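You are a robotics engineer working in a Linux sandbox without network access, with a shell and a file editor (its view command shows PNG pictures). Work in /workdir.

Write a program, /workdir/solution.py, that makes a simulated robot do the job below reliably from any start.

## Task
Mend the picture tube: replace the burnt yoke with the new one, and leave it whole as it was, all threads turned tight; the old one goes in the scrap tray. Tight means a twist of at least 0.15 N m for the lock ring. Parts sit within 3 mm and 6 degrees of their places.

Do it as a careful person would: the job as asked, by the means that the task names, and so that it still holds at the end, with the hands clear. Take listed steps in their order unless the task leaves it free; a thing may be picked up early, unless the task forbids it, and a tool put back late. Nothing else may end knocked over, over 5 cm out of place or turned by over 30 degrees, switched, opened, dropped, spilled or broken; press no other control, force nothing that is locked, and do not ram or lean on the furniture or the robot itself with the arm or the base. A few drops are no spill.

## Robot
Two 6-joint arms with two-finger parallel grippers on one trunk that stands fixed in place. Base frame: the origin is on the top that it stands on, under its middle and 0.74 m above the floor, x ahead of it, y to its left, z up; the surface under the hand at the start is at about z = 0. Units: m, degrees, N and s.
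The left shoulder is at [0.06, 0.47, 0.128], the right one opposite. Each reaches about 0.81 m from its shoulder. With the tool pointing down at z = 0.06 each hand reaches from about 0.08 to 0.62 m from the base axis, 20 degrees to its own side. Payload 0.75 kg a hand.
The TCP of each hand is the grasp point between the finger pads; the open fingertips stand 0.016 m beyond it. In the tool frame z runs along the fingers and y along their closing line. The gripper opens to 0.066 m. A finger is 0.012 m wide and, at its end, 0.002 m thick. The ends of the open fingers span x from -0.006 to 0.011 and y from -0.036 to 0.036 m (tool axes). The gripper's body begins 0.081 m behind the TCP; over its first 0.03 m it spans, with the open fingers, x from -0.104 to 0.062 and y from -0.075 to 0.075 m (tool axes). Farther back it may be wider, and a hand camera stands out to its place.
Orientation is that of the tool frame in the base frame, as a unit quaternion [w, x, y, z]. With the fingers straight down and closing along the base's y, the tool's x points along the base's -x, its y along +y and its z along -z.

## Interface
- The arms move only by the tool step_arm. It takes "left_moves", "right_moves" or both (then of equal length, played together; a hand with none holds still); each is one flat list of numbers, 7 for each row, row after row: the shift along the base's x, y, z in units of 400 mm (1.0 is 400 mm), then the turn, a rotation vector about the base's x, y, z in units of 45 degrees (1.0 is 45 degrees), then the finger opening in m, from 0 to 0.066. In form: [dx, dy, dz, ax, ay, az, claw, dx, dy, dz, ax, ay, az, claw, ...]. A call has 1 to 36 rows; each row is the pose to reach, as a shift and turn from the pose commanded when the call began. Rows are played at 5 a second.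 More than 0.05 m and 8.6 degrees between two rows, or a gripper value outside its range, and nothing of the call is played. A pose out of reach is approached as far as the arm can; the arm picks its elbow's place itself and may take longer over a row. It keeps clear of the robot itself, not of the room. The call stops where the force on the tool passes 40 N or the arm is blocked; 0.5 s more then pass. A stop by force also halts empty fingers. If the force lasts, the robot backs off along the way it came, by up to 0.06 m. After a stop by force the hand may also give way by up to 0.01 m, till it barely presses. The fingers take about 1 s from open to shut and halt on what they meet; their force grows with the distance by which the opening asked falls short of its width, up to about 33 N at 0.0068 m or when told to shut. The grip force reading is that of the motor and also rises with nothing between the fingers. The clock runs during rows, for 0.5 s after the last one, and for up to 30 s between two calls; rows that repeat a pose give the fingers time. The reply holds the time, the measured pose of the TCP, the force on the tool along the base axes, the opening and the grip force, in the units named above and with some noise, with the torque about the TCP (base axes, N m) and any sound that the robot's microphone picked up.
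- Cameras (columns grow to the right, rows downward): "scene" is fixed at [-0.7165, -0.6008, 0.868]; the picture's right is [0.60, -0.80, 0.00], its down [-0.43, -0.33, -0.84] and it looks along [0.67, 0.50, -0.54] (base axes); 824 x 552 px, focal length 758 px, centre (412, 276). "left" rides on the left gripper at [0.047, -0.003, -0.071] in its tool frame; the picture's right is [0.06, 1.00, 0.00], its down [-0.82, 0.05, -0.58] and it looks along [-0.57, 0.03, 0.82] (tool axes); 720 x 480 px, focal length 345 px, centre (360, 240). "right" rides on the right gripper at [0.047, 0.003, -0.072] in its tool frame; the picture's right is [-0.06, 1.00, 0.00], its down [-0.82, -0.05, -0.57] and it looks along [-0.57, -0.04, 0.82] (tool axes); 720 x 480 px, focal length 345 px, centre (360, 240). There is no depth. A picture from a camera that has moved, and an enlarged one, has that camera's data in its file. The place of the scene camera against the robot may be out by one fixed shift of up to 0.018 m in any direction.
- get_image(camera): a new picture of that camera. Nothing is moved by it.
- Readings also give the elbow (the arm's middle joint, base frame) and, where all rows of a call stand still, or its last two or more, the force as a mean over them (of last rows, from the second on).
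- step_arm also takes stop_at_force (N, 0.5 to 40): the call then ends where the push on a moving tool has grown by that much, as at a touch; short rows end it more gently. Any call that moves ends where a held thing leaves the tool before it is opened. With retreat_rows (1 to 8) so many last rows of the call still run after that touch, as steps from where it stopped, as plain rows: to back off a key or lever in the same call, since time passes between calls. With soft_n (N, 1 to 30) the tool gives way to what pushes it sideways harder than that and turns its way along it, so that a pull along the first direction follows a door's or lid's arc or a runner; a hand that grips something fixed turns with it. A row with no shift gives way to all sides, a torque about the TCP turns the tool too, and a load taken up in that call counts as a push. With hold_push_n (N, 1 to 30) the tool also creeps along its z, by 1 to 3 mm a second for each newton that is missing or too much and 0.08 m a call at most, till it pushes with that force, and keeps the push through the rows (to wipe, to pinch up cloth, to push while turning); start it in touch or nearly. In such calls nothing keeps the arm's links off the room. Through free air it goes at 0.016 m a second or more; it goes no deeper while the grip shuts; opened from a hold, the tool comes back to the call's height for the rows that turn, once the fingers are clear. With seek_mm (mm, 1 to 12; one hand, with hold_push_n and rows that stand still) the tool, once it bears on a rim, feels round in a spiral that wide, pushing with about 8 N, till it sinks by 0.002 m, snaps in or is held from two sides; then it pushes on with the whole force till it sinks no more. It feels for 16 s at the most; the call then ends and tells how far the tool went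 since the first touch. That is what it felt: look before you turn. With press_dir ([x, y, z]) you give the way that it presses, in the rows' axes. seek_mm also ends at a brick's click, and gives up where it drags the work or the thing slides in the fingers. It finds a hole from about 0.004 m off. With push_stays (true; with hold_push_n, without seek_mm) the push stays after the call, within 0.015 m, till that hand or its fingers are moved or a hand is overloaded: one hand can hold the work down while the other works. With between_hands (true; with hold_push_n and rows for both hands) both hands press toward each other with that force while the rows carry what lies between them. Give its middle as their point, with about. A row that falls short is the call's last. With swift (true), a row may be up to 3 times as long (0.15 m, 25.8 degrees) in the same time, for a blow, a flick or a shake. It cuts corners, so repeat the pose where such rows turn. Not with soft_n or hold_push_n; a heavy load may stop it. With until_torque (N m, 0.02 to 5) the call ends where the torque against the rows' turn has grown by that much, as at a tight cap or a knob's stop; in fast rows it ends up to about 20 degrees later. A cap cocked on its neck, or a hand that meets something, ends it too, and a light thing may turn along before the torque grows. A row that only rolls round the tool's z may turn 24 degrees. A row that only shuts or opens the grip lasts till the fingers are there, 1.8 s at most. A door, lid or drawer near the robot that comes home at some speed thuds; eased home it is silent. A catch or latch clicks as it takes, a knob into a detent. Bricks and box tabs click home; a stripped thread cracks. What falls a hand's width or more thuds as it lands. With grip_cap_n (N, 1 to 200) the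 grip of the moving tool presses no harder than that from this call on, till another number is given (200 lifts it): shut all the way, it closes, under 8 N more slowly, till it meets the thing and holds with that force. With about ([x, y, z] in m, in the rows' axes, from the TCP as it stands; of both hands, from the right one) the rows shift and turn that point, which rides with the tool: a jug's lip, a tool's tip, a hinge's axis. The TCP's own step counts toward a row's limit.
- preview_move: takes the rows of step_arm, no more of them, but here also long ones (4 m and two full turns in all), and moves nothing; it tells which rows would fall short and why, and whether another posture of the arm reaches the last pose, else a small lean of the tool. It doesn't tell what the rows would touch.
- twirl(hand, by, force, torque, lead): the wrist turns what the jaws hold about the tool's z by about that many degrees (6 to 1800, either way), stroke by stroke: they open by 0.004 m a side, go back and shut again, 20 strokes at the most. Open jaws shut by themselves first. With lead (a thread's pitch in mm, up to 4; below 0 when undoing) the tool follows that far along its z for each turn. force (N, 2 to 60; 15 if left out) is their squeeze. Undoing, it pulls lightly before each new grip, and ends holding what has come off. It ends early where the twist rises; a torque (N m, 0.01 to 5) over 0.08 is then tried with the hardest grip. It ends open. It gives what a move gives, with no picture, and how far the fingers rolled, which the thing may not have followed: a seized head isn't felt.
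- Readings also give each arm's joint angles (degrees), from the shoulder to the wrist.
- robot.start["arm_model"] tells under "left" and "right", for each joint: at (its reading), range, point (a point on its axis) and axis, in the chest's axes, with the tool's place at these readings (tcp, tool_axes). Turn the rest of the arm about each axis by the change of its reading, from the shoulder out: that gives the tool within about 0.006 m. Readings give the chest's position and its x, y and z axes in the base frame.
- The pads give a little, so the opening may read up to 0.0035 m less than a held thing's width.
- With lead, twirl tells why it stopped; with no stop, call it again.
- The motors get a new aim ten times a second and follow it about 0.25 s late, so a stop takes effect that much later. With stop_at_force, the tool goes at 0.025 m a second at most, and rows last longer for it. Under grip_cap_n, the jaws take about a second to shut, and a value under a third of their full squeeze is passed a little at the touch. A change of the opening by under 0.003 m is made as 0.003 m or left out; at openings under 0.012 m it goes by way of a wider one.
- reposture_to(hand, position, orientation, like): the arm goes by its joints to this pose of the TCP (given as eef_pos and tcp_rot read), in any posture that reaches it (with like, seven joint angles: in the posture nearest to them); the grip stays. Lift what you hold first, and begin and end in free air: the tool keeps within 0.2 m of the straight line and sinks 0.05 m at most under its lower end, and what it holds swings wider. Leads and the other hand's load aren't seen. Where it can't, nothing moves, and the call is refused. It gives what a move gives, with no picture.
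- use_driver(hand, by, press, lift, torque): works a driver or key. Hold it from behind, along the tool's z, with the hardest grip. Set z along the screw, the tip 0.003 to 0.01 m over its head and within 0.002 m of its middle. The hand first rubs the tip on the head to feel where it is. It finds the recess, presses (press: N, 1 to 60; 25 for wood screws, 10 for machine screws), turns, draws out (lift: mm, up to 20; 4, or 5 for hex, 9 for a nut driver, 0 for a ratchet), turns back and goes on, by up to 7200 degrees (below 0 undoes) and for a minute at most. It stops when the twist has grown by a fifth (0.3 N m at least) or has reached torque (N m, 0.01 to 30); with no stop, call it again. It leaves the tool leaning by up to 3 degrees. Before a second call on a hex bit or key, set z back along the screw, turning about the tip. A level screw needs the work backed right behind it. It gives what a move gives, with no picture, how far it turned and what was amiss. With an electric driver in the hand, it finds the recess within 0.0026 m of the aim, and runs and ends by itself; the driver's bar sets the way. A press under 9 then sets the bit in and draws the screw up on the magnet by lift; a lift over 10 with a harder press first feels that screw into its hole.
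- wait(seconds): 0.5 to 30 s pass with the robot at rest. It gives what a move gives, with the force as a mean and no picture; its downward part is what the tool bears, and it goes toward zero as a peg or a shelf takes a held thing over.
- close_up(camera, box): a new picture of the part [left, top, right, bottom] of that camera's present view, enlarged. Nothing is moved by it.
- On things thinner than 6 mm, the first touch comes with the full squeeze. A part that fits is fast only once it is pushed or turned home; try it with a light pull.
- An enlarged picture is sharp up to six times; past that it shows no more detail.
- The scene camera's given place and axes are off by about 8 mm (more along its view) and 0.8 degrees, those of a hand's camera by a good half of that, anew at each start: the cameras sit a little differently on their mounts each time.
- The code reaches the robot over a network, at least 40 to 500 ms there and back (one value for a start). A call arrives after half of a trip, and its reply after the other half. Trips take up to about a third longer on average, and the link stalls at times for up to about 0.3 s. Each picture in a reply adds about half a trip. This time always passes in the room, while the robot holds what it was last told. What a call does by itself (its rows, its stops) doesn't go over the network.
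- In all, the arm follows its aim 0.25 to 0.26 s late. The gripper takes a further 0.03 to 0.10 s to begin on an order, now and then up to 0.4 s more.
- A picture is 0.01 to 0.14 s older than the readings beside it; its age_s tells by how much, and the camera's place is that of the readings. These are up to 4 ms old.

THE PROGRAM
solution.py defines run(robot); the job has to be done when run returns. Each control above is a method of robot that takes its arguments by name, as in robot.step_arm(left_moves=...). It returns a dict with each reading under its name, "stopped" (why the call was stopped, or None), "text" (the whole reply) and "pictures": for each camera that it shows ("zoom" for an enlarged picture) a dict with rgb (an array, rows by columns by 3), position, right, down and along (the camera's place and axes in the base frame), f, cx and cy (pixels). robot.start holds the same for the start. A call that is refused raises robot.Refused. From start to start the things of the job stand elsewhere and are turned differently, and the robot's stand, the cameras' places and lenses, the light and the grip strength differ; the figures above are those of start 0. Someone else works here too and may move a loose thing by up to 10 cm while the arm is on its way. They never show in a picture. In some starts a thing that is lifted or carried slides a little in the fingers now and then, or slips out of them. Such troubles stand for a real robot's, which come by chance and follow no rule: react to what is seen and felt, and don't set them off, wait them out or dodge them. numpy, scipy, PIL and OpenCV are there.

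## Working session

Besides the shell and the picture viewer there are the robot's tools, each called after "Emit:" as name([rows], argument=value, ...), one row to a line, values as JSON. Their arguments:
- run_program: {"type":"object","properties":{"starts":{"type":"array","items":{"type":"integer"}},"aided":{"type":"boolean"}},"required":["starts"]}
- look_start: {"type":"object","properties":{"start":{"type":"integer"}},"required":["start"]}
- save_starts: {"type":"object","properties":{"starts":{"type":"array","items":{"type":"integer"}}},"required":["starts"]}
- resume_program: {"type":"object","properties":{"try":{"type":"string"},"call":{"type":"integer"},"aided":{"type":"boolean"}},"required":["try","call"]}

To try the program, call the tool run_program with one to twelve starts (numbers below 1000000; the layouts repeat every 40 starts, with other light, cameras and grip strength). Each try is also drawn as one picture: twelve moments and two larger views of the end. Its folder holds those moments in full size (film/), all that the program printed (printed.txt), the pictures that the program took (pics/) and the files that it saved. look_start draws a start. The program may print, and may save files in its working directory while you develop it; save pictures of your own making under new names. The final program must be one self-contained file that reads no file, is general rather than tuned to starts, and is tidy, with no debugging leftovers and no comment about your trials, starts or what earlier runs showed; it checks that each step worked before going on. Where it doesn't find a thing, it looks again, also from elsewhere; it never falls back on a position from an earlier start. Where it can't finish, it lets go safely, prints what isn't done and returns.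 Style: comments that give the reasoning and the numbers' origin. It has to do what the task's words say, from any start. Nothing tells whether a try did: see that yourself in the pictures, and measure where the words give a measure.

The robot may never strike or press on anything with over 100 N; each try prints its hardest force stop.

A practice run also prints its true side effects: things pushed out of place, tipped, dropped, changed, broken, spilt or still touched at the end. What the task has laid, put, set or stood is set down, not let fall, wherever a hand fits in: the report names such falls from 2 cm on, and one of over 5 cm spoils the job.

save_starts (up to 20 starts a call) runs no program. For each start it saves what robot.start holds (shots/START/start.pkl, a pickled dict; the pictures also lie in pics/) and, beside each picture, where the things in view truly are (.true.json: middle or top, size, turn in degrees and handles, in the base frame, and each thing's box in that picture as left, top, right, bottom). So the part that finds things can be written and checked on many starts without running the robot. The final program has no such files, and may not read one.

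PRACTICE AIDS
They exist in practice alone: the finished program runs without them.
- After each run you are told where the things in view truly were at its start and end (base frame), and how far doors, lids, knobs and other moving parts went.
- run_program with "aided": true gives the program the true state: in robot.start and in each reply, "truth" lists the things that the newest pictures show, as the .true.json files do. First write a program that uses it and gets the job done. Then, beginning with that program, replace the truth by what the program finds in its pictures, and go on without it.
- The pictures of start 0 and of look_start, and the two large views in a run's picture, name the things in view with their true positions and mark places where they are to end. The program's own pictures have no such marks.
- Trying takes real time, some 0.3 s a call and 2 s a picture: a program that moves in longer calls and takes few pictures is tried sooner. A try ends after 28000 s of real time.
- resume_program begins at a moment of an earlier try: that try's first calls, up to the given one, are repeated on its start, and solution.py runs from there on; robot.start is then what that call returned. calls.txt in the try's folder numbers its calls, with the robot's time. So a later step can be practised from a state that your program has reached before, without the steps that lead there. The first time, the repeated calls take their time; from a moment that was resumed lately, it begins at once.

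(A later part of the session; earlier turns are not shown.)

```bash
cd /workdir; sed -n 280,335p src/p6_job.py; cat src/p4_arm.py
```

```text
                if pose is not None:
                    return pose
        return None

    def close_on(self, arm, part, pose, width=None):
        """Shut the fingers on a part in this pose, and feel that it is as wide as it should be."""
        height = apply(inv(pose) @ arm.pose, [0, 0, TIPS * MM])[2] / MM
        width = width or min(part.grips, key=lambda grip: abs(grip[0] - height))[1]
        arm.grip(0)
        if arm.opening / MM > width + 1:
            arm.pause()  # the gripper is sometimes late
        # The pads give, so the opening reads up to 3.5 mm less than the width.
        if not -5 < arm.opening / MM - width < 3:
            log('    width', arm.opening, width)  #DEV
            raise Mishap(f'the fingers missed the {part.name}')
        arm.load, arm.held, arm.width = part, inv(arm.pose) @ pose, arm.opening
        arm.held[1, 3] = 0  # the fingers centre it between them
        note('gripped', part, pose, arm)  #DEV

    def take_from_tube(self, arm, part):
        pose = raised(arm.tube, part.seat)
        pose = self.inspect(arm, part, heading_of(pose @ self.best_grip(arm, part, pose)))
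        if pose is None:
            raise Mishap(f'the {part.name} is not to be seen on the neck')
        self.unsure.add(part)
        if part is LOCK_RING:
            self.unscrew(arm, pose)
        else:
            T = pose @ self.best_grip(arm, part, pose)
            self.go(arm, at_height(T, arm.pose[2, 3]))
            arm.line(T)
            arm.settle(T)
            self.close_on(arm, part, pose)
        if part is BOARD and not self.follows(arm, range(4, 20, 3), 2.5):
            raise Mishap('the neck board does not come off')
        if arm.feel(raised(arm.pose, ABOVE_NECK + 4 - self.height_of_load(arm)), 12) > 4:
            raise Mishap(f'the {part.name} sticks on the neck')
        self.stack.remove(part)

    def take_from_table(self, arm, part):
        def stays(within_mm):
            before = self.poses[part]
            if self.see_loose(arm.look(), part) is None:
                raise Mishap(f'the {part.name} is not where it was')
            moved = gap(self.poses[part], before)
            return norm(moved[:3]) < within_mm * MM and abs(moved[5]) < 15

        for _ in range(4):
            grip = self.best_grip(arm, part, self.poses[part])
            self.go(arm, raised(self.poses[part] @ grip, CARRY))
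            # Look from above, and again with the fingers round the part: it may be moved at any time.
            if stays(15):
                arm.settle(raised(self.poses[part] @ grip, CARRY - 5), 3)
                arm.line(self.poses[part] @ grip)
                if stays(4):
                    arm.settle(self.poses[part] @ grip)


# ---------------------------------------------------------------- the arms

DOWN = frame(R=np.diag([-1.0, 1.0, -1.0]))  # the tool with its fingers straight down, the camera looking along x
TIPS = 16                                   # mm by which the fingertips stand beyond the TCP
WIDE_OPEN = 0.066
TRAVEL_Z = 0.34                             # a yoke hanging from the fingers then clears the 0.27 m high leaflet
JOINTS = [0, 1, 3, 4, 5, 6]                 # the third of the seven listed joints does not move

# A finger, in mm from its inner face in the tool frame: the tip that stands out in the hand's picture,
# the part that adjoins it, and a generous hull of the whole.
FINGER_TIP = [[8.15, 0, 15.8], [8.15, 1.5, 15.8], [-1.8, 0, 15.8], [14.2, 15.1, -14.55], [-12.6, 2.9, -14.55]]
FINGER_ROOT = [[14.2, 15.1, -14.55], [-12.6, 2.9, -14.55], [12.2, 13, -11.5], [-11.6, 2.9, -11.5],
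               [-12.6, 2.9, -25], [14.2, 15.1, -25]]
FINGER = [[8.2, 0, 16], [8.2, 2, 16], [-1.8, 0, 16], [17, 22, -30], [-22, 4, -45], [20, 3, -30],
          [20, 40, -50], [-20, 30, -50]]


def both_fingers(shape, opening):
    return [(np.array(shape) * MM + [0, opening / 2, 0]) * [1, side, 1] for side in (-1, 1)]


def hand(p, heading):
    """The tool pointing down at p. The heading is the way that its camera looks."""
    return upright(p, heading) @ DOWN


def heading_of(T):
    return yaw_of(T @ DOWN)


class Arm:
    """One arm. Poses given to it and told by it are true ones: the readings corrected by `calibrate`."""

    def __init__(self, robot, side):
        self.robot, self.side = robot, side
        model = robot.start['arm_model'][side]
        chest = frame(robot.start['chest position'], np.transpose(robot.start['chest axes']))
        self.points = apply(chest, np.array(model['point'])[JOINTS])
        axes = np.array(model['axis'])[JOINTS] @ chest[:3, :3].T
        self.axes = axes / norm(axes, axis=1, keepdims=True)
        self.zero = np.array(model['at'])[JOINTS]
        self.tool = chest @ frame(model['tcp'], Rotation.from_matrix(np.transpose(model['tool_axes'])).as_matrix())
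        self.offsets, self.shift, self.wobble = np.zeros(6), np.zeros(3), np.eye(4)
        # Friction and weight keep a joint this many degrees behind its aim, when it has moved up or down.
        # These are measured at half reach; `follow` learns them anew all the time.
        self.lag_up = np.array([0.1, -0.1, 0.0, 0.3, 0.45, 0.2])
        self.lag_down = np.array([-0.2, -1.8, -0.8, -0.1, -0.25, -0.3])
        self.read(robot.start)
        self.aim, self.claw = self.tcp, WIDE_OPEN
        picture = robot.start['pictures'][side]
        axes = np.column_stack([picture['right'], picture['down'], picture['along']])
        self.mount = inv(self.tcp) @ frame(picture['position'], Rotation.from_matrix(axes).as_matrix())
        self.tube = None              # the tube's pose as this arm has it
        self.load = self.held = None  # the part in the fingers, and its pose in the tool frame
        self.width = 0                # the opening with which they took it

    def read(self, reply):
        w, x, y, z = reply[self.side + '_tcp_rot']
        self.tcp = frame(reply[self.side + '_eef_pos'], Rotation.from_quat([x, y, z, w]).as_matrix())
        # The pose is read more finely than the joint angles are.
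        self.joints = self.inverse(self.tcp, np.array(reply[self.side + '_joint angles'])[JOINTS], steps=2)
        self.force = np.array(reply[self.side + '_force'])
        self.torque = np.array(reply[self.side + '_torque'])
        self.opening = reply[self.side + '_gripper_width']
        self.stopped, self.text = reply['stopped'], reply['text']

    # -------- kinematics

    def forward(self, joints):
        """The tool's pose as the readings have it, and its change per degree of each joint."""
        T, axes, points = np.eye(4), [], []
        for point, axis, R in zip(self.points, self.axes, turn(self.axes * (joints - self.zero)[:, None])):
            axes.append(T[:3, :3] @ axis)
            points.append(apply(T, point))
            T = T @ about(point, R)
        T = T @ self.tool
        return T, np.hstack([np.radians(np.cross(axes, T[:3, 3] - points)), axes]).T

    def inverse(self, T, joints, steps=25):
        for _ in range(steps):
            now, J = self.forward(joints)
            step = np.linalg.lstsq(J, gap(T, now), rcond=1e-5)[0]
            joints = joints + step / max(1, np.abs(step[:5]).max() / 15)
            if np.abs(step).max() < 1e-3:
                break
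        return joints

    def pose_at(self, joints):
        return frame(self.shift) @ self.forward(joints + self.offsets)[0]

    def joints_at(self, T, near):
        return self.inverse(frame(-self.shift) @ T, near + self.offsets) - self.offsets

    @property
    def pose(self):
        return self.pose_at(self.joints)

    @property
    def shoulder(self):
        return self.points[1] + self.shift

    def polar(self, p):
        """Distance and direction of a place from the shoulder."""
        dx, dy = p[:2] - self.shoulder[:2]
        return np.hypot(dx, dy), np.degrees(np.arctan2(dy, dx))

    def around(self, radius, direction, z):
        return np.r_[(self.shoulder + radius * toward(direction))[:2], z]

    def ceiling(self, radius):
        """How high the tool can point down at this distance.

        The elbow stays bent by 18 degrees, and the forearm rises by 29 degrees at most, which keeps
        the wrist 7 degrees from its end.
        """
        shoulder, elbow, wrist = self.points[[1, 2, 4]]
        upper, fore = norm(elbow - shoulder), norm(wrist - elbow)
        out, up, _ = fore * toward(29)
        by_elbow = np.sqrt(max((np.cos(np.radians(9)) * (upper + fore)) ** 2 - radius ** 2, 0))
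        by_wrist = up + np.sqrt(max(upper ** 2 - (radius - out) ** 2, 0))
        return self.shoulder[2] + min(by_elbow, by_wrist) - norm(self.tool[:3, 3] - wrist)

    def roll_for(self, T):
        """The wrist's roll, clockwise as seen from above, for a tool that points down."""
        return wrap(self.polar(T[:3, 3])[1] - heading_of(T))

    @property
    def roll(self):
        # The left arm counts its turns about the vertical the other way.
        return (self.joints[5] + self.offsets[5]) * np.sign(self.axes[0, 2])

    def reaches(self, T):
        """The wrist rolls 175 degrees each way, of which its offset may take 8."""
        radius = self.polar(T[:3, 3])[0]
        return radius > 0.1 and T[2, 3] <= self.ceiling(radius) + 1e-6 and abs(self.roll_for(T)) < 166

    def aloft(self, T):
        """The pose above T in which to travel."""
        return at_height(T, min(TRAVEL_Z, self.ceiling(self.polar(T[:3, 3])[0])))

    # -------- moving

    def call(self, control, **arguments):
        try:
            self.read(getattr(self.robot, control)(**arguments))
        except self.robot.Refused as refusal:
            raise Mishap(f'a move was refused ({refusal})')

    def take_aim(self):
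        """Rows count from the commanded pose, which no reading tells: command a known one."""
        self.aim = self.tcp
        x, y, z, w = Rotation.from_matrix(self.aim[:3, :3]).as_quat().tolist()
        self.call('reposture_to', hand=self.side, position=self.aim[:3, 3].tolist(), orientation=[w, x, y, z],
                  like=np.insert(self.joints, 2, 0).tolist())

    def play(self, aims, **options):
        """Send commanded poses as rows, in as many calls as it takes, until done or stopped."""
        for first in range(0, len(aims), 36):
            rows = [np.r_[gap(T, self.aim) / [0.4, 0.4, 0.4, 45, 45, 45], self.claw] for T in aims[first:first + 36]]
            self.call('step_arm', **{self.side + '_moves': np.ravel(rows).tolist()}, **options)
            self.aim = self.tcp if self.stopped else aims[first + len(rows) - 1]
            if self.load and ('left the tool' in self.text or not self.holds()):
                raise Mishap(f'the {self.load.name} slipped out of the fingers')
            if self.stopped:
                return

    def follow(self, postures, learn=True):
        """Lead the joints through these postures, each aimed ahead by what friction holds it back."""
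        lag = self.inverse(self.aim, self.joints) - self.joints
        aims, way, mark = [], np.zeros(6), self.joints
        for joints in postures:
            moving = np.abs(joints - mark) > 0.07  # less than this is the readings' noise
            way = np.where(moving, np.sign(joints - mark), way)
            mark = np.where(moving, joints, mark)
            lag = np.select([way > 0, way < 0], [self.lag_up, self.lag_down], lag)
            aims.append(self.forward(joints + lag)[0])
        self.play(aims + aims[-1:])
        if self.stopped:
            raise Mishap(f'the {self.side} arm was stopped ({self.stopped})')
        miss = postures[-1] - self.joints
        log('      follow', len(postures), way.astype(int), 'miss', miss, 'lag', lag, 'F', self.force) if VERBOSE else 0  #DEV
        if np.abs(miss).max() > 7:
            # Far more than friction explains: the arm has held back, to keep clear of the trunk.
            self.take_aim()
            raise Mishap(f'the {self.side} arm did not get through')
        if learn:
            self.lag_up = np.clip(self.lag_up + 0.55 * miss * (way > 0), -1.5, 2)
            self.lag_down = np.clip(self.lag_down + 0.55 * miss * (way < 0), -3.5, 0.8)

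    def relax(self):
        """Stop pressing: aim so that each joint is in the middle of its friction. It then stays put when the fingers open."""
        self.play([self.forward(self.joints + (self.lag_up + self.lag_down) / 2)[0]] * 2)

    def line(self, T, step_mm=10, learn=True):
        """Move in a straight line, by step_mm a row. Learn nothing of friction while touching things."""
        way = gap(T, self.pose)
        postures = [self.joints]
        for between in straight(self.pose, T, max(2, int(max(norm(way[:3]) / (step_mm * MM), norm(way[3:]) / 5)) + 1)):
            postures.append(self.joints_at(between, postures[-1]))
        self.follow(postures[1:], learn)

    def route(self, T, floor, bend):
        """Tool poses that lead from above here to above T, as low as `floor` allows, and how much they have to climb.

        Without a bend the way is straight. With one it leads round the shoulder, and makes the change of
        reach late (above 1) or early (below 1).
        """
        (r0, a0), (r1, a1) = self.polar(self.pose[:3, 3]), self.polar(T[:3, 3])
        shares = np.linspace(0, 1, 60)
        if bend:
            radii, directions = r0 + (r1 - r0) * shares ** bend, a0 + (a1 - a0) * shares
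        else:
            radii, directions = np.transpose([self.polar(p) for p in np.linspace(self.pose[:3, 3], T[:3, 3], len(shares))])
            if radii.min() < min(r0, r1, 0.19) - MM or np.abs(np.diff(directions)).max() > 90:
                return None, np.inf
        # The wrist never rolls the way across its end.
        rolls = self.roll + (self.roll_for(T) - self.roll) * shares
        poses = [hand(self.around(r, a, 0), a - roll) for r, a, roll in zip(radii, directions, rolls)]
        needs = np.array([max(floor(P), min(self.pose[2, 3], T[2, 3])) for P in poses])
        excess = np.maximum(needs - TRAVEL_Z, 0).sum()
        needs[[0, -1]] = np.maximum(needs[[0, -1]], [self.pose[2, 3], T[2, 3]])
        # Climb and sink by no more than 3 to 1. A degree of roll counts as a millimetre.
        along = np.cumsum([0] + [norm(gap(B, A) * [1, 1, 1, MM, MM, MM]) for A, B in zip(poses, poses[1:])])
        heights = np.max(np.minimum(needs, TRAVEL_Z) - 3 * np.abs(along - along[:, None]), axis=1)
        heights = np.minimum(heights, [self.ceiling(radius) for radius in radii])
        return [at_height(P, z) for P, z in zip(poses, heights)], excess + heights.mean() + 0.015 * (bend not in (0, 1))

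    def travel(self, T, floor):
        """Go to T: straight up, across, and straight down. `floor` tells how high the tool must be in each pose."""
        if not self.reaches(T):
            raise Mishap(f'the {self.side} arm does not reach the place')
        across = min((self.route(T, floor, bend) for bend in (1, 0, 0.4, 2.5)), key=lambda route: route[1])[0]
        path = [self.joints]
        for P in straight(self.pose, across[0], 8) + across[1:] + straight(across[-1], T, 8):
            path.append(self.joints_at(P, path[-1]))
        path = np.array(path)
        poses = [self.forward(joints)[0] for joints in path]
        steps = np.array([gap(B, A) for A, B in zip(poses, poses[1:])])
        # 22 mm and 5.5 degrees a row leave room for the lag within step_arm's limits of 50 mm and 8.6 degrees.
        turns = np.maximum(norm(steps[:, 3:], axis=1), np.abs(np.diff(path[:, 5])) / 2)
        rows = np.r_[0, np.cumsum(np.maximum(norm(steps[:, :3], axis=1) / 0.022, turns / 5.5) + 1e-6)]
        at = np.linspace(0, rows[-1], int(rows[-1]) + 3)[1:]
        self.follow(np.column_stack([np.interp(at, rows, joint) for joint in path.T]))

    def settle(self, T, within_mm=1.0):
        """Correct the last millimetres, in free air."""
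        for _ in range(6):
            miss = gap(T, self.pose)
            if norm(miss[:3] * [1, 1, 0.6]) < within_mm * MM and norm(miss[3:]) < within_mm:
                break
            self.line(T, 4)
        log('    settle', _, mmdeg(gap(T, self.pose)))  #DEV

    def feel(self, T, step_mm):
        """Go up or down to T in short steps, until something holds the tool back. Tells how many mm are left.

        The soft arm presses with only some 4 N for each millimetre that it stays behind. Friction alone
        reads as up to 5 N on the way down and 9 N on the way up. It may also stall a step or two, till
        its lag is learnt.
        """
        way = np.sign(T[2, 3] - self.pose[2, 3])
        lags, stalls = (self.lag_up, self.lag_down), 0
        while True:
            left = way * (T[2, 3] - self.pose[2, 3]) / MM
            step = min(step_mm, left)
            self.line(raised(T, way * (step - left)), 3)
            now = way * (T[2, 3] - self.pose[2, 3]) / MM
            log('     feel %.1f->%.1f' % (left, now), mmdeg(gap(T, self.pose))[[0, 1, 3, 4, 5]], 'F', self.force) if VERBOSE else 0  #DEV
            stalls = stalls + 1 if left - now < 0.35 * step else 0
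            if now < 1 or stalls > 2 or (left - now < 0.7 * step and -way * self.force[2] > (14 if way > 0 else 8)):
                log('    feel ends %.1f' % now, mmdeg(gap(T, self.pose))[[0, 1, 3, 4, 5]], 'F', self.force)  #DEV
                self.lag_up, self.lag_down = lags  # what a touch has taught is not friction
                return now

    def spin(self, deg, row_deg=20, **options):
        """Roll the wrist, anticlockwise as seen from above. A call's rows cannot tell more than half a turn."""
        while abs(deg) > 0.1:
            now = np.clip(deg, -150, 150)
            angles = np.linspace(0, -now, int(np.ceil(abs(now) / row_deg)) + 1)[1:]
            self.play([self.aim @ upright(yaw=angle) for angle in angles], **options)
            if self.stopped:
                return
            deg -= now

    def grip(self, opening):
        self.claw, self.load = float(opening), None
        self.play([self.aim] * 3)

    def holds(self):
        """Is the load still held as it was taken? The pads give by 3.5 mm at most."""
        return self.opening > self.width - 4 * MM

    def is_empty(self):
        """No part is thinner than 8 mm."""
        return self.opening < 3 * MM

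    def pause(self):
        self.call('wait', seconds=1)

    def heard_a_click(self):
        return any(sound in self.text for sound in ('snap', 'click'))

    # -------- seeing

    def look(self):
        view = View(self.robot.get_image(camera=self.side)['pictures'][self.side])
        view.joints, view.opening = self.joints, self.opening
        return self.place(view)

    def place(self, view):
        """Give a view its pose by what is now known of the arm."""
        tool = self.pose_at(view.joints)
        view.pose = tool @ self.wobble @ self.mount
        view.cover = [apply(tool, finger) for finger in both_fingers(FINGER, view.opening)]
        return view

    def find_fingers(self, views):
        """Correct the camera's place on the hand, which may be 15 mm out, by the fingers' outlines."""
        # Each pixel's brightest value in these views shows the dark fingers on a light ground. Lifting the
        # darkest values wipes out the edges within the fingers.
        view = copy.copy(views[0])
        view.rgb, view.cover = np.max([view.rgb for view in views], axis=0), []
        view.rgb = np.maximum(view.rgb, 0.3 * np.percentile(view.rgb, 75))
        model = [(p, 'dark') for p in both_fingers(FINGER_TIP, view.opening)]
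        model += [(p, None) for p in both_fingers(FINGER_ROOT, view.opening)]
        steps = np.array([-12, -4, 4, 12]) * MM
        best = best_of(Match(view, model, self.pose_at(view.joints) @ frame([x, y, z]), 8, 0.4, (35, 25, 15, 8, 4, 2.5))
                       for x in steps for y in steps for z in steps)
        log('fingers %.2f' % best.share, best.hits, mmdeg(gap(inv(best.pose) @ best.view.pose, self.mount)))  #DEV
        if best.share < 0.8:
            raise Trouble(f'the {self.side} camera does not show the fingers')
        self.mount = inv(best.pose) @ best.view.pose

    def calibrate(self, matches):
        """Find the joints' offsets and the tube's pose from matches of the tube, which stands upright at z = 0."""
        # What is to be expected: joint offsets (degrees), a shift (m), a turn of the camera about the
        # fingertips (degrees), and the error of the tube's place (m) and turn (degrees).
        spread = np.r_[1.5, 0.6, 0.6, 3, 3, 3, [6 * MM] * 3, [0.3] * 3, 0.05, 0.05, 10]
        guess = matches[0].pose

        def misses(x):
            self.offsets, self.shift, wobble, (dx, dy, yaw) = np.split(x * spread, [6, 9, 12])
            self.wobble = about(np.array([0, 0, TIPS * MM]), turn(wobble))
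            self.tube = upright([guess[0, 3] + dx, guess[1, 3] + dy, 0], yaw_of(guess) + yaw)
            return np.concatenate([match.misses(self.tube, self.pose_at(match.view.joints) @ self.wobble @ self.mount) / 2
                                   for match in matches] + [x])

        left = misses(least_squares(misses, np.zeros(len(spread)), loss='soft_l1').x)
        log('calibrate', len(matches), self.offsets, self.shift * 1e3, self.tube[:3, 3] * 1e3, '%.1f' % yaw_of(self.tube), 'px %.2f' % (2 * np.median(np.abs(left))))  #DEV
        return 2 * np.median(np.abs(left))

    def agree_on(self, tube):
        """Shift and turn this arm's frame so that it has the tube where the other arm has it."""
        tool = tube @ inv(self.tube) @ self.pose
        self.offsets[0] += wrap(yaw_of(tube) - yaw_of(self.tube)) * np.sign(self.axes[0, 2])
        self.shift, self.tube = self.shift + tool[:3, 3] - self.pose[:3, 3], tube
```

```bash
cd /workdir; cat src/p1_geom.py src/p2_parts.py src/p5_table.py src/dev.py
```

```text
import copy

import cv2
import numpy as np
from scipy.optimize import least_squares
from scipy.spatial import ConvexHull
from scipy.spatial.transform import Rotation

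MM = 0.001
inv, norm = np.linalg.inv, np.linalg.norm


class Trouble(Exception):
    """The job cannot go on."""


class Mishap(Trouble):
    """A step went wrong in a way that a fresh look and a new try can mend."""


# ---------------------------------------------------------------- geometry

def turn(vector_deg):
    return Rotation.from_rotvec(vector_deg, degrees=True).as_matrix()


def turn_of(R):
    return Rotation.from_matrix(R).as_rotvec(degrees=True)


def frame(p=(0, 0, 0), R=np.eye(3)):
    T = np.eye(4)
    T[:3, :3], T[:3, 3] = R, p
    return T


def upright(p=(0, 0, 0), yaw=0):
    return frame(p, turn([0, 0, yaw]))


def raised(T, mm):
    return frame([0, 0, mm * MM]) @ T


def about(point, R):
    return frame(point - R @ point, R)


def apply(T, points):
    return np.asarray(points) @ T[:3, :3].T + T[:3, 3]


def at_height(T, z):
    return frame([T[0, 3], T[1, 3], z], T[:3, :3])


def toward(deg):
    return np.array([np.cos(np.radians(deg)), np.sin(np.radians(deg)), 0])


def yaw_of(T):
    return np.degrees(np.arctan2(T[1, 0] - T[0, 1], T[0, 0] + T[1, 1]))


def tilt_of(T):
    return np.degrees(np.arccos(np.clip(T[2, 2], -1, 1)))


def wrap(deg, period=360):
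    return (deg + period / 2) % period - period / 2


def gap(A, B):
    """Shift (m) and turn (degrees) that lead from pose B to pose A."""
    return np.r_[A[:3, 3] - B[:3, 3], turn_of(A[:3, :3] @ B[:3, :3].T)]


def straight(A, B, steps):
    """Poses that lead evenly from A to B, without A itself."""
    way = gap(B, A)
    return [frame(A[:3, 3] + share * way[:3], turn(share * way[3:]) @ A[:3, :3]) for share in np.arange(1, steps + 1) / steps]


def disc(radius, z, sides=48):
    a = np.arange(sides) * 2 * np.pi / sides
    return np.column_stack([radius * np.cos(a), radius * np.sin(a), np.full(sides, z)]) * MM


def drum(radius, z0, z1, top_radius=None, sides=48):
    return np.vstack([disc(radius, z0, sides), disc(top_radius or radius, z1, sides)])


def box(x0, x1, y0, y1, z0, z1):
    return np.array([[x, y, z] for x in (x0, x1) for y in (y0, y1) for z in (z0, z1)]) * MM


def screen_outline(a, b, power, z):
    """A superellipse, the shape of the tube's rim."""
    unit = disc(1, 0, 64)[:, :2] / MM
    unit /= np.sum(np.abs(unit) ** power, axis=1, keepdims=True) ** (1 / power)
    return np.column_stack([unit * [a, b], np.full(len(unit), z)]) * MM


def placed(model, T):
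    return [(apply(T, points), tone) for points, tone in model]


def solids(model, T):
    return [apply(T, points) for points, _ in model]


# ---------------------------------------------------------------- the things

# A model is a list of convex solids from the bottom up, each with the tone that sets it off from what is
# behind it (None: it only hides things). Sizes are in mm, measured in pictures. Every part has its foot
# at z = 0 and sits on the tube unturned, the tabs along x and the yellow terminals toward -y.

class Part:
    def __init__(self, name, model, seat, symmetry, cues, grips=(), marks=()):
        self.name, self.model, self.symmetry = name, model, symmetry
        self.seat = seat      # height of its foot on the tube
        self.cues = cues      # (tone, circle on the part, circle beside it), each circle as (radius, height)
        self.marks = marks    # the solids that tell how it is turned
        self.grips = grips    # (height of the fingertips, width there, headings of the hand), the best first
        points = np.vstack([p for p, _ in model]) / MM
        self.height, self.radius = points[:, 2].max(), norm(points[:, :2], axis=1).max()


def magnet_ring(colour, seat):
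    model = [(box(17, 24.8, -3.6, 3.6, 2.4, 5.5), colour), (box(-24.8, -17, -3.6, 3.6, 2.4, 5.5), colour),
             (drum(18.9, 0, 8), colour)]
    return Part(colour + ' ring', model, seat, 180, [(colour, (15, 8), (29, 4))], [(3.5, 37, (0, 180))], marks=(0, 1))


# The terminal block's top is its only face that shows yellow from every side.
TERMINAL = [(box(-9.8, 9.8, -25.2, -20.4, 20, 34.9), None), (box(-9.8, 9.8, -25.2, -20.4, 34.9, 35), 'yellow')]
# By the flange, clear of the terminal block, or else by the collar, which leaves less room for error in height.
YOKE_GRIPS = [(31, 43, [*range(60, 121, 15), *range(240, 301, 15)]), (40, 30, range(0, 360, 15))]
BURNT_YOKE = Part('burnt yoke', [(drum(28, 0, 5), 'dark'), *TERMINAL, (drum(21.5, 35.2, 38), 'dark wood'),
                                 (disc(15, 44), 'light'), (disc(10.85, 44), 'black')],
                  85, 360, [('dark', (17, 38), (42, 10))], YOKE_GRIPS, marks=(2,))
NEW_YOKE = Part('new yoke', [(drum(27.6, 5, 33, 16), 'copper'), *TERMINAL, (drum(21.5, 35.2, 38), 'light'),
                             (disc(15, 44), 'bright'), (disc(10.85, 44), 'black')],
                85, 360, [('black', (6, 44), (15, 44)), ('copper', (24, 8), (38, 0))], YOKE_GRIPS, marks=(2,))
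RINGS = [magnet_ring('red', 129), magnet_ring('green', 137), magnet_ring('blue', 145)]
LOCK_RING = Part('lock ring', [(drum(17.5, 0, 12, sides=12), 'white grey')], 153, 30,
                 [('grey', (14, 12), (27, 6))], [(4.5, 33.5, range(15, 360, 30))])
BOARD = Part('neck board', [(drum(13, 0, 11), None), (box(-23, 23, -23, 23, 11.4, 13), 'green'),
                            (box(-5.8, 5.8, -21.9, -16.3, 13, 16.2), 'yellow'), (box(-13, 13, -11, 15, 23.9, 24), 'light')],
             174, 360, [('green', (20, 13), (37, 13)), ('green', (20, 13), (6, 24))], [(15.5, 27, (90, 270))], marks=(2,))
TRAY = Part('scrap tray', [(box(-64.3, 64.3, -57.6, 57.6, 0, 30), 'red')], None, 180, [('red', (45, 15), (95, 15))])
TRAY_FLOOR = 4

STAND = ([(box(-100, 100, -85.2, 85.2, 0, 10), 'wood')]
         + [(apply(upright([75 * x * MM, 61 * y * MM, 0], 45 * x * y), box(-12, 12, -7, 7, 10, 40)), None)
            for x in (-1, 1) for y in (-1, 1)]
         + [(np.vstack([screen_outline(71.25, 56.2, 5.26, 42), disc(30, 85)]), 'dark')])
NECK_TOP = 184


def neck_above(z):
    """The glass from this height up, with the pin base and its key."""
    return [(np.vstack([drum(10.4, z, 169.6), disc(8, 174)]), None),
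            (np.vstack([drum(6.85, 174, 181.7), disc(4.5, NECK_TOP)]), 'black'),
            (box(-1.8, 1.8, -8.5, -6, 174, 180.6), 'white')]


def tube_model(parts, unsure=None):
    """The tube with these parts on it. A part that may not sit right only hides things."""
    model = STAND + [(points, None if part is unsure else tone)
                     for part in parts for points, tone in placed(part.model, raised(np.eye(4), part.seat))]
    return model if BOARD in parts else model + neck_above(max([85] + [p.seat + p.height for p in parts]))


OLD_STACK = [BURNT_YOKE, *RINGS, LOCK_RING, BOARD]
NEW_STACK = [NEW_YOKE, *RINGS, LOCK_RING, BOARD]
TUBE = Part('picture tube', tube_model(OLD_STACK), None, 360, [('dark', (45, 55), (135, 0)), ('wood', (84, 10), (135, 0))],
            marks=[k for k, (_, tone) in enumerate(tube_model(OLD_STACK)) if tone == 'yellow'])


# ---------------------------------------------------------------- the table

CELL = 4 * MM
TALLEST = 0.27  # the leaflet's height, which is taken for anything unknown

# The trunk and its post, and the base of an arm about its shoulder's axis.
TRUNK = [drum(50, 0, 100), drum(45, 0, 1000) - [0.03, 0, 0]]
ARM_BASE = [drum(100, 0, 30), drum(60, 0, 220)]


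def hand_points(opening):
    """Points on the hand's underside, in the tool frame: the fingers, the camera, and the body with its bracket."""
    camera = [[80, y, -55] for y in (-25, 0, 25)]
    body = [[x, y, -81] for x in np.linspace(-120, 62, 8) for y in np.linspace(-75, 75, 7)]
    return np.vstack(both_fingers(FINGER_TIP + FINGER, opening) + [np.array(camera + body) * MM])


def grown(tops, mm):
    """A relief in which everything is so much wider and higher."""
    size = 2 * round(mm * MM / CELL) + 1
    tops = cv2.dilate(tops, cv2.getStructuringElement(cv2.MORPH_ELLIPSE, (size, size)))
    return tops + (tops > 0) * mm * MM


class Table:
    """A map of where the table has been seen bare."""

    def __init__(self):
        self.origin = np.array([-0.2, -0.9])
        ij = np.moveaxis(np.indices((250, 450)), 0, -1)
        self.cells = np.dstack([self.origin + ij * CELL, np.zeros(ij.shape[:2])])
        self.votes = np.zeros(ij.shape[:2])  # views that show a cell bare, less those that show it covered

    def index(self, points):
        return np.clip(np.round((points[..., :2] - self.origin) / CELL).astype(np.int32), 0, np.array(self.votes.shape) - 1)

    def at(self, values, points):
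        ij = self.index(points)
        return values[ij[..., 0], ij[..., 1]]

    def room(self, taken=False):
        """For each cell, the distance to the nearest that is taken or not known to be bare. Specks do not count."""
        bare = cv2.medianBlur((self.votes > 0).astype(np.uint8), 3) * np.logical_not(taken)
        return cv2.distanceTransform(bare, cv2.DIST_L2, 5) * CELL

    def add(self, view, tube):
        """Count a view's votes. What is known to be bare, and the strip round the stand, show it the table's colour."""
        strip = apply(tube, np.vstack([screen_outline(100 + mm, 85 + mm, 8, 0) for mm in (12, 24)]))
        mask = bare_table(view, np.vstack([strip, self.cells[::3, ::3][self.room()[::3, ::3] > 0.02]]))
        if mask.any():
            pixels = view.project(self.cells)
            seen = view.inside(pixels) & (view.pick(view.silhouette(view.cover, 4), pixels) == 0)
            seen &= norm(self.cells - view.pose[:3, 3], axis=-1) < 0.7
            self.votes += np.where(view.pick(mask, pixels), 1, -1) * seen

    def near(self, place, mm):
        return norm(self.cells[..., :2] - place[:2], axis=-1) < mm * MM

    def relief(self, things):
        """For each cell, the height of the highest of these convex solids over it."""
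        tops = np.zeros(self.votes.shape)
        for points in things:
            under = np.zeros(tops.shape, np.uint8)
            cv2.fillConvexPoly(under, cv2.convexHull(self.index(points)[:, ::-1].astype(np.int32)), 1)
            faces = ConvexHull(np.vstack([points, points * [1, 1, 0] - [0, 0, MM]])).equations
            faces = faces[faces[:, 2] > 0.3]
            roof = np.min(-(self.cells[under > 0] @ faces[:, :3].T + faces[:, 3]) / faces[:, 2], axis=1)
            tops[under > 0] = np.maximum(tops[under > 0], np.minimum(roof, points[:, 2].max()))
        return tops


class Surroundings:
    """What the hand has to keep clear of: the known solids, and whatever else is not bare table."""

    def __init__(self, table, things):
        self.table = table
        tops = table.relief(things)
        self.room = table.room(tops > 0)
        self.known = {mm: grown(tops, mm) for mm in (0, 6, 12, 20)}
        # The map shows a thing larger than it is, by the table that it hides and its shadow.
        self.unknown = TALLEST * ((table.room() == 0) & (grown(tops, 30) == 0))
        self.all = np.maximum(self.known[20], grown(self.unknown, 8))

    def floor(self, T, points):
        """How high the tool must be near pose T for these points, given in its frame, to pass over everything."""
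        points = apply(T, points)
        return T[2, 3] + np.max(self.table.at(self.all, points) - points[:, 2])

    def crowding(self, T, opening=WIDE_OPEN):
        """How hemmed in the hand is at T: 0 with room all round, about 1 with 6 mm to spare, over 3 if it would touch."""
        points = apply(T, hand_points(opening))
        near = sum(weight * np.any(self.table.at(self.known[mm], points) > np.maximum(points[:, 2], 0))
                   for mm, weight in ((0, 3), (6, 1), (12, 0.4), (20, 0.1)))
        # Most unknown things are low, so they matter most under the lowest points.
        return near + 2 * np.average(self.table.at(self.unknown, points) > 0, weights=1 / (np.abs(points[:, 2]) + 0.02))


# ---- development wrapper
import pickle,time,traceback
np.set_printoptions(precision=2,suppress=True,linewidth=220,legacy='1.25')
LOG=open('log.txt','w'); PICS=[]; CALLS=[0]; VERBOSE=True; SPY=[None]
def log(*x): print('[%d]'%CALLS[0],*x,file=LOG,flush=True)
def mmdeg(g): return np.r_[g[:3]*1e3,g[3:]].round(1)
class Spy:
    def __init__(s,robot): s.r=robot; s.start=robot.start; s.Refused=robot.Refused; s.truth=robot.start.get('truth'); SPY[0]=s
    def __getattr__(s,name):
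        def f(**kw):
            CALLS[0]+=1
            r=getattr(s.r,name)(**kw)
            if r.get('truth'): s.truth=r['truth']
            extra=[l for l in r['text'].split('\n') if l.strip() and not l.startswith(('left','right','chest','t:'))]
            if name not in('get_image','close_up') and (extra or r['stopped']): log('   >>',name,' | '.join(extra)[:300],'|',r['stopped'] if str(r['stopped'])[:30] not in r['text'] else '')
            return r
        return f
_look=Arm.look
def look(self,tag=''):
    v=_look(self)
    PICS.append(dict(call=CALLS[0],tag=tag,side=self.side,view=v,tool=self.pose,f=v.f,opening=self.opening,truth=self.robot.truth,joints=self.joints,tube=self.tube,load=self.load and self.load.name,held=self.held)); return v
Arm.look=look
def note(what,part,pose,arm=None):
    if part is None: return
    name=part.name.replace(' ring',' magnet ring') if part in RINGS else part.name
    t=[t for t in SPY[0].truth or [] if t['name']==name and 'centre' in t]
    log('  *',what,part.name,None if pose is None else (pose[:3,3]*1e3).round(1),None if pose is None else '%.1f'%yaw_of(pose),'w %.1f'%(arm.opening*1e3) if arm else '','| last truth',*([t[0]['centre'][:2],t[0]['foot_top_z'][0],t[0]['yaw'],t[0]['tilt']] if t else []))
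PARTS={p.name:p for p in OLD_STACK+[NEW_YOKE,TRAY]}; PARTS[None]=None; STATES={}; RESUME=None; JOB=[None]
def nm(p): return p and p.name
def checkpoint(job):
    STATES[CALLS[0]]=dict(call=CALLS[0],arms=[{**{k:copy.deepcopy(v) for k,v in a.__dict__.items() if k not in('robot','load')},'load':nm(a.load)} for a in job.arms],worker=job.arms.index(job.worker),arm=job.arms.index(job.arm),
        stack=[p.name for p in job.stack],unsure=[p.name for p in job.unsure],part=nm(job.part),lost=job.lost,scrapped=job.scrapped,poses={p.name:T for p,T in job.poses.items()},votes=job.table.votes.astype(np.int8))
def restore(job):
    R=RESUME
    if not R: return False
    for a,d in zip(job.arms,R['arms']): a.__dict__.update(d); a.load=PARTS[a.load]
    job.worker=job.arms[R['worker']]; job.arm=job.arms[R['arm']]; job.stack=[PARTS[n] for n in R['stack']]; job.unsure={PARTS[n] for n in R['unsure']}; job.poses={PARTS[n]:T for n,T in R['poses'].items()}
    job.part=PARTS[R['part']]; job.lost=R['lost']; job.scrapped=R['scrapped']
    job.table.votes=R['votes']*1.; CALLS[0]=R['call']; return True
_run=run
def run(robot):
    if RESUME: Arm.__init__=lambda s,r,side: s.__dict__.update(robot=r,load=None)
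    try: _run(robot)
    except Exception: log('CRASH',traceback.format_exc()); print('CRASH',traceback.format_exc().split('\n')[-2])
    finally:
        job=JOB[0]
        for l in PICS: v=l.pop('view'); l['pose']=v.pose; l['cover']=v.cover
        pickle.dump(PICS,open('L.pkl','wb')); pickle.dump(job.table.votes,open('T.pkl','wb'))
        pickle.dump(STATES,open('S.pkl','wb'))
```

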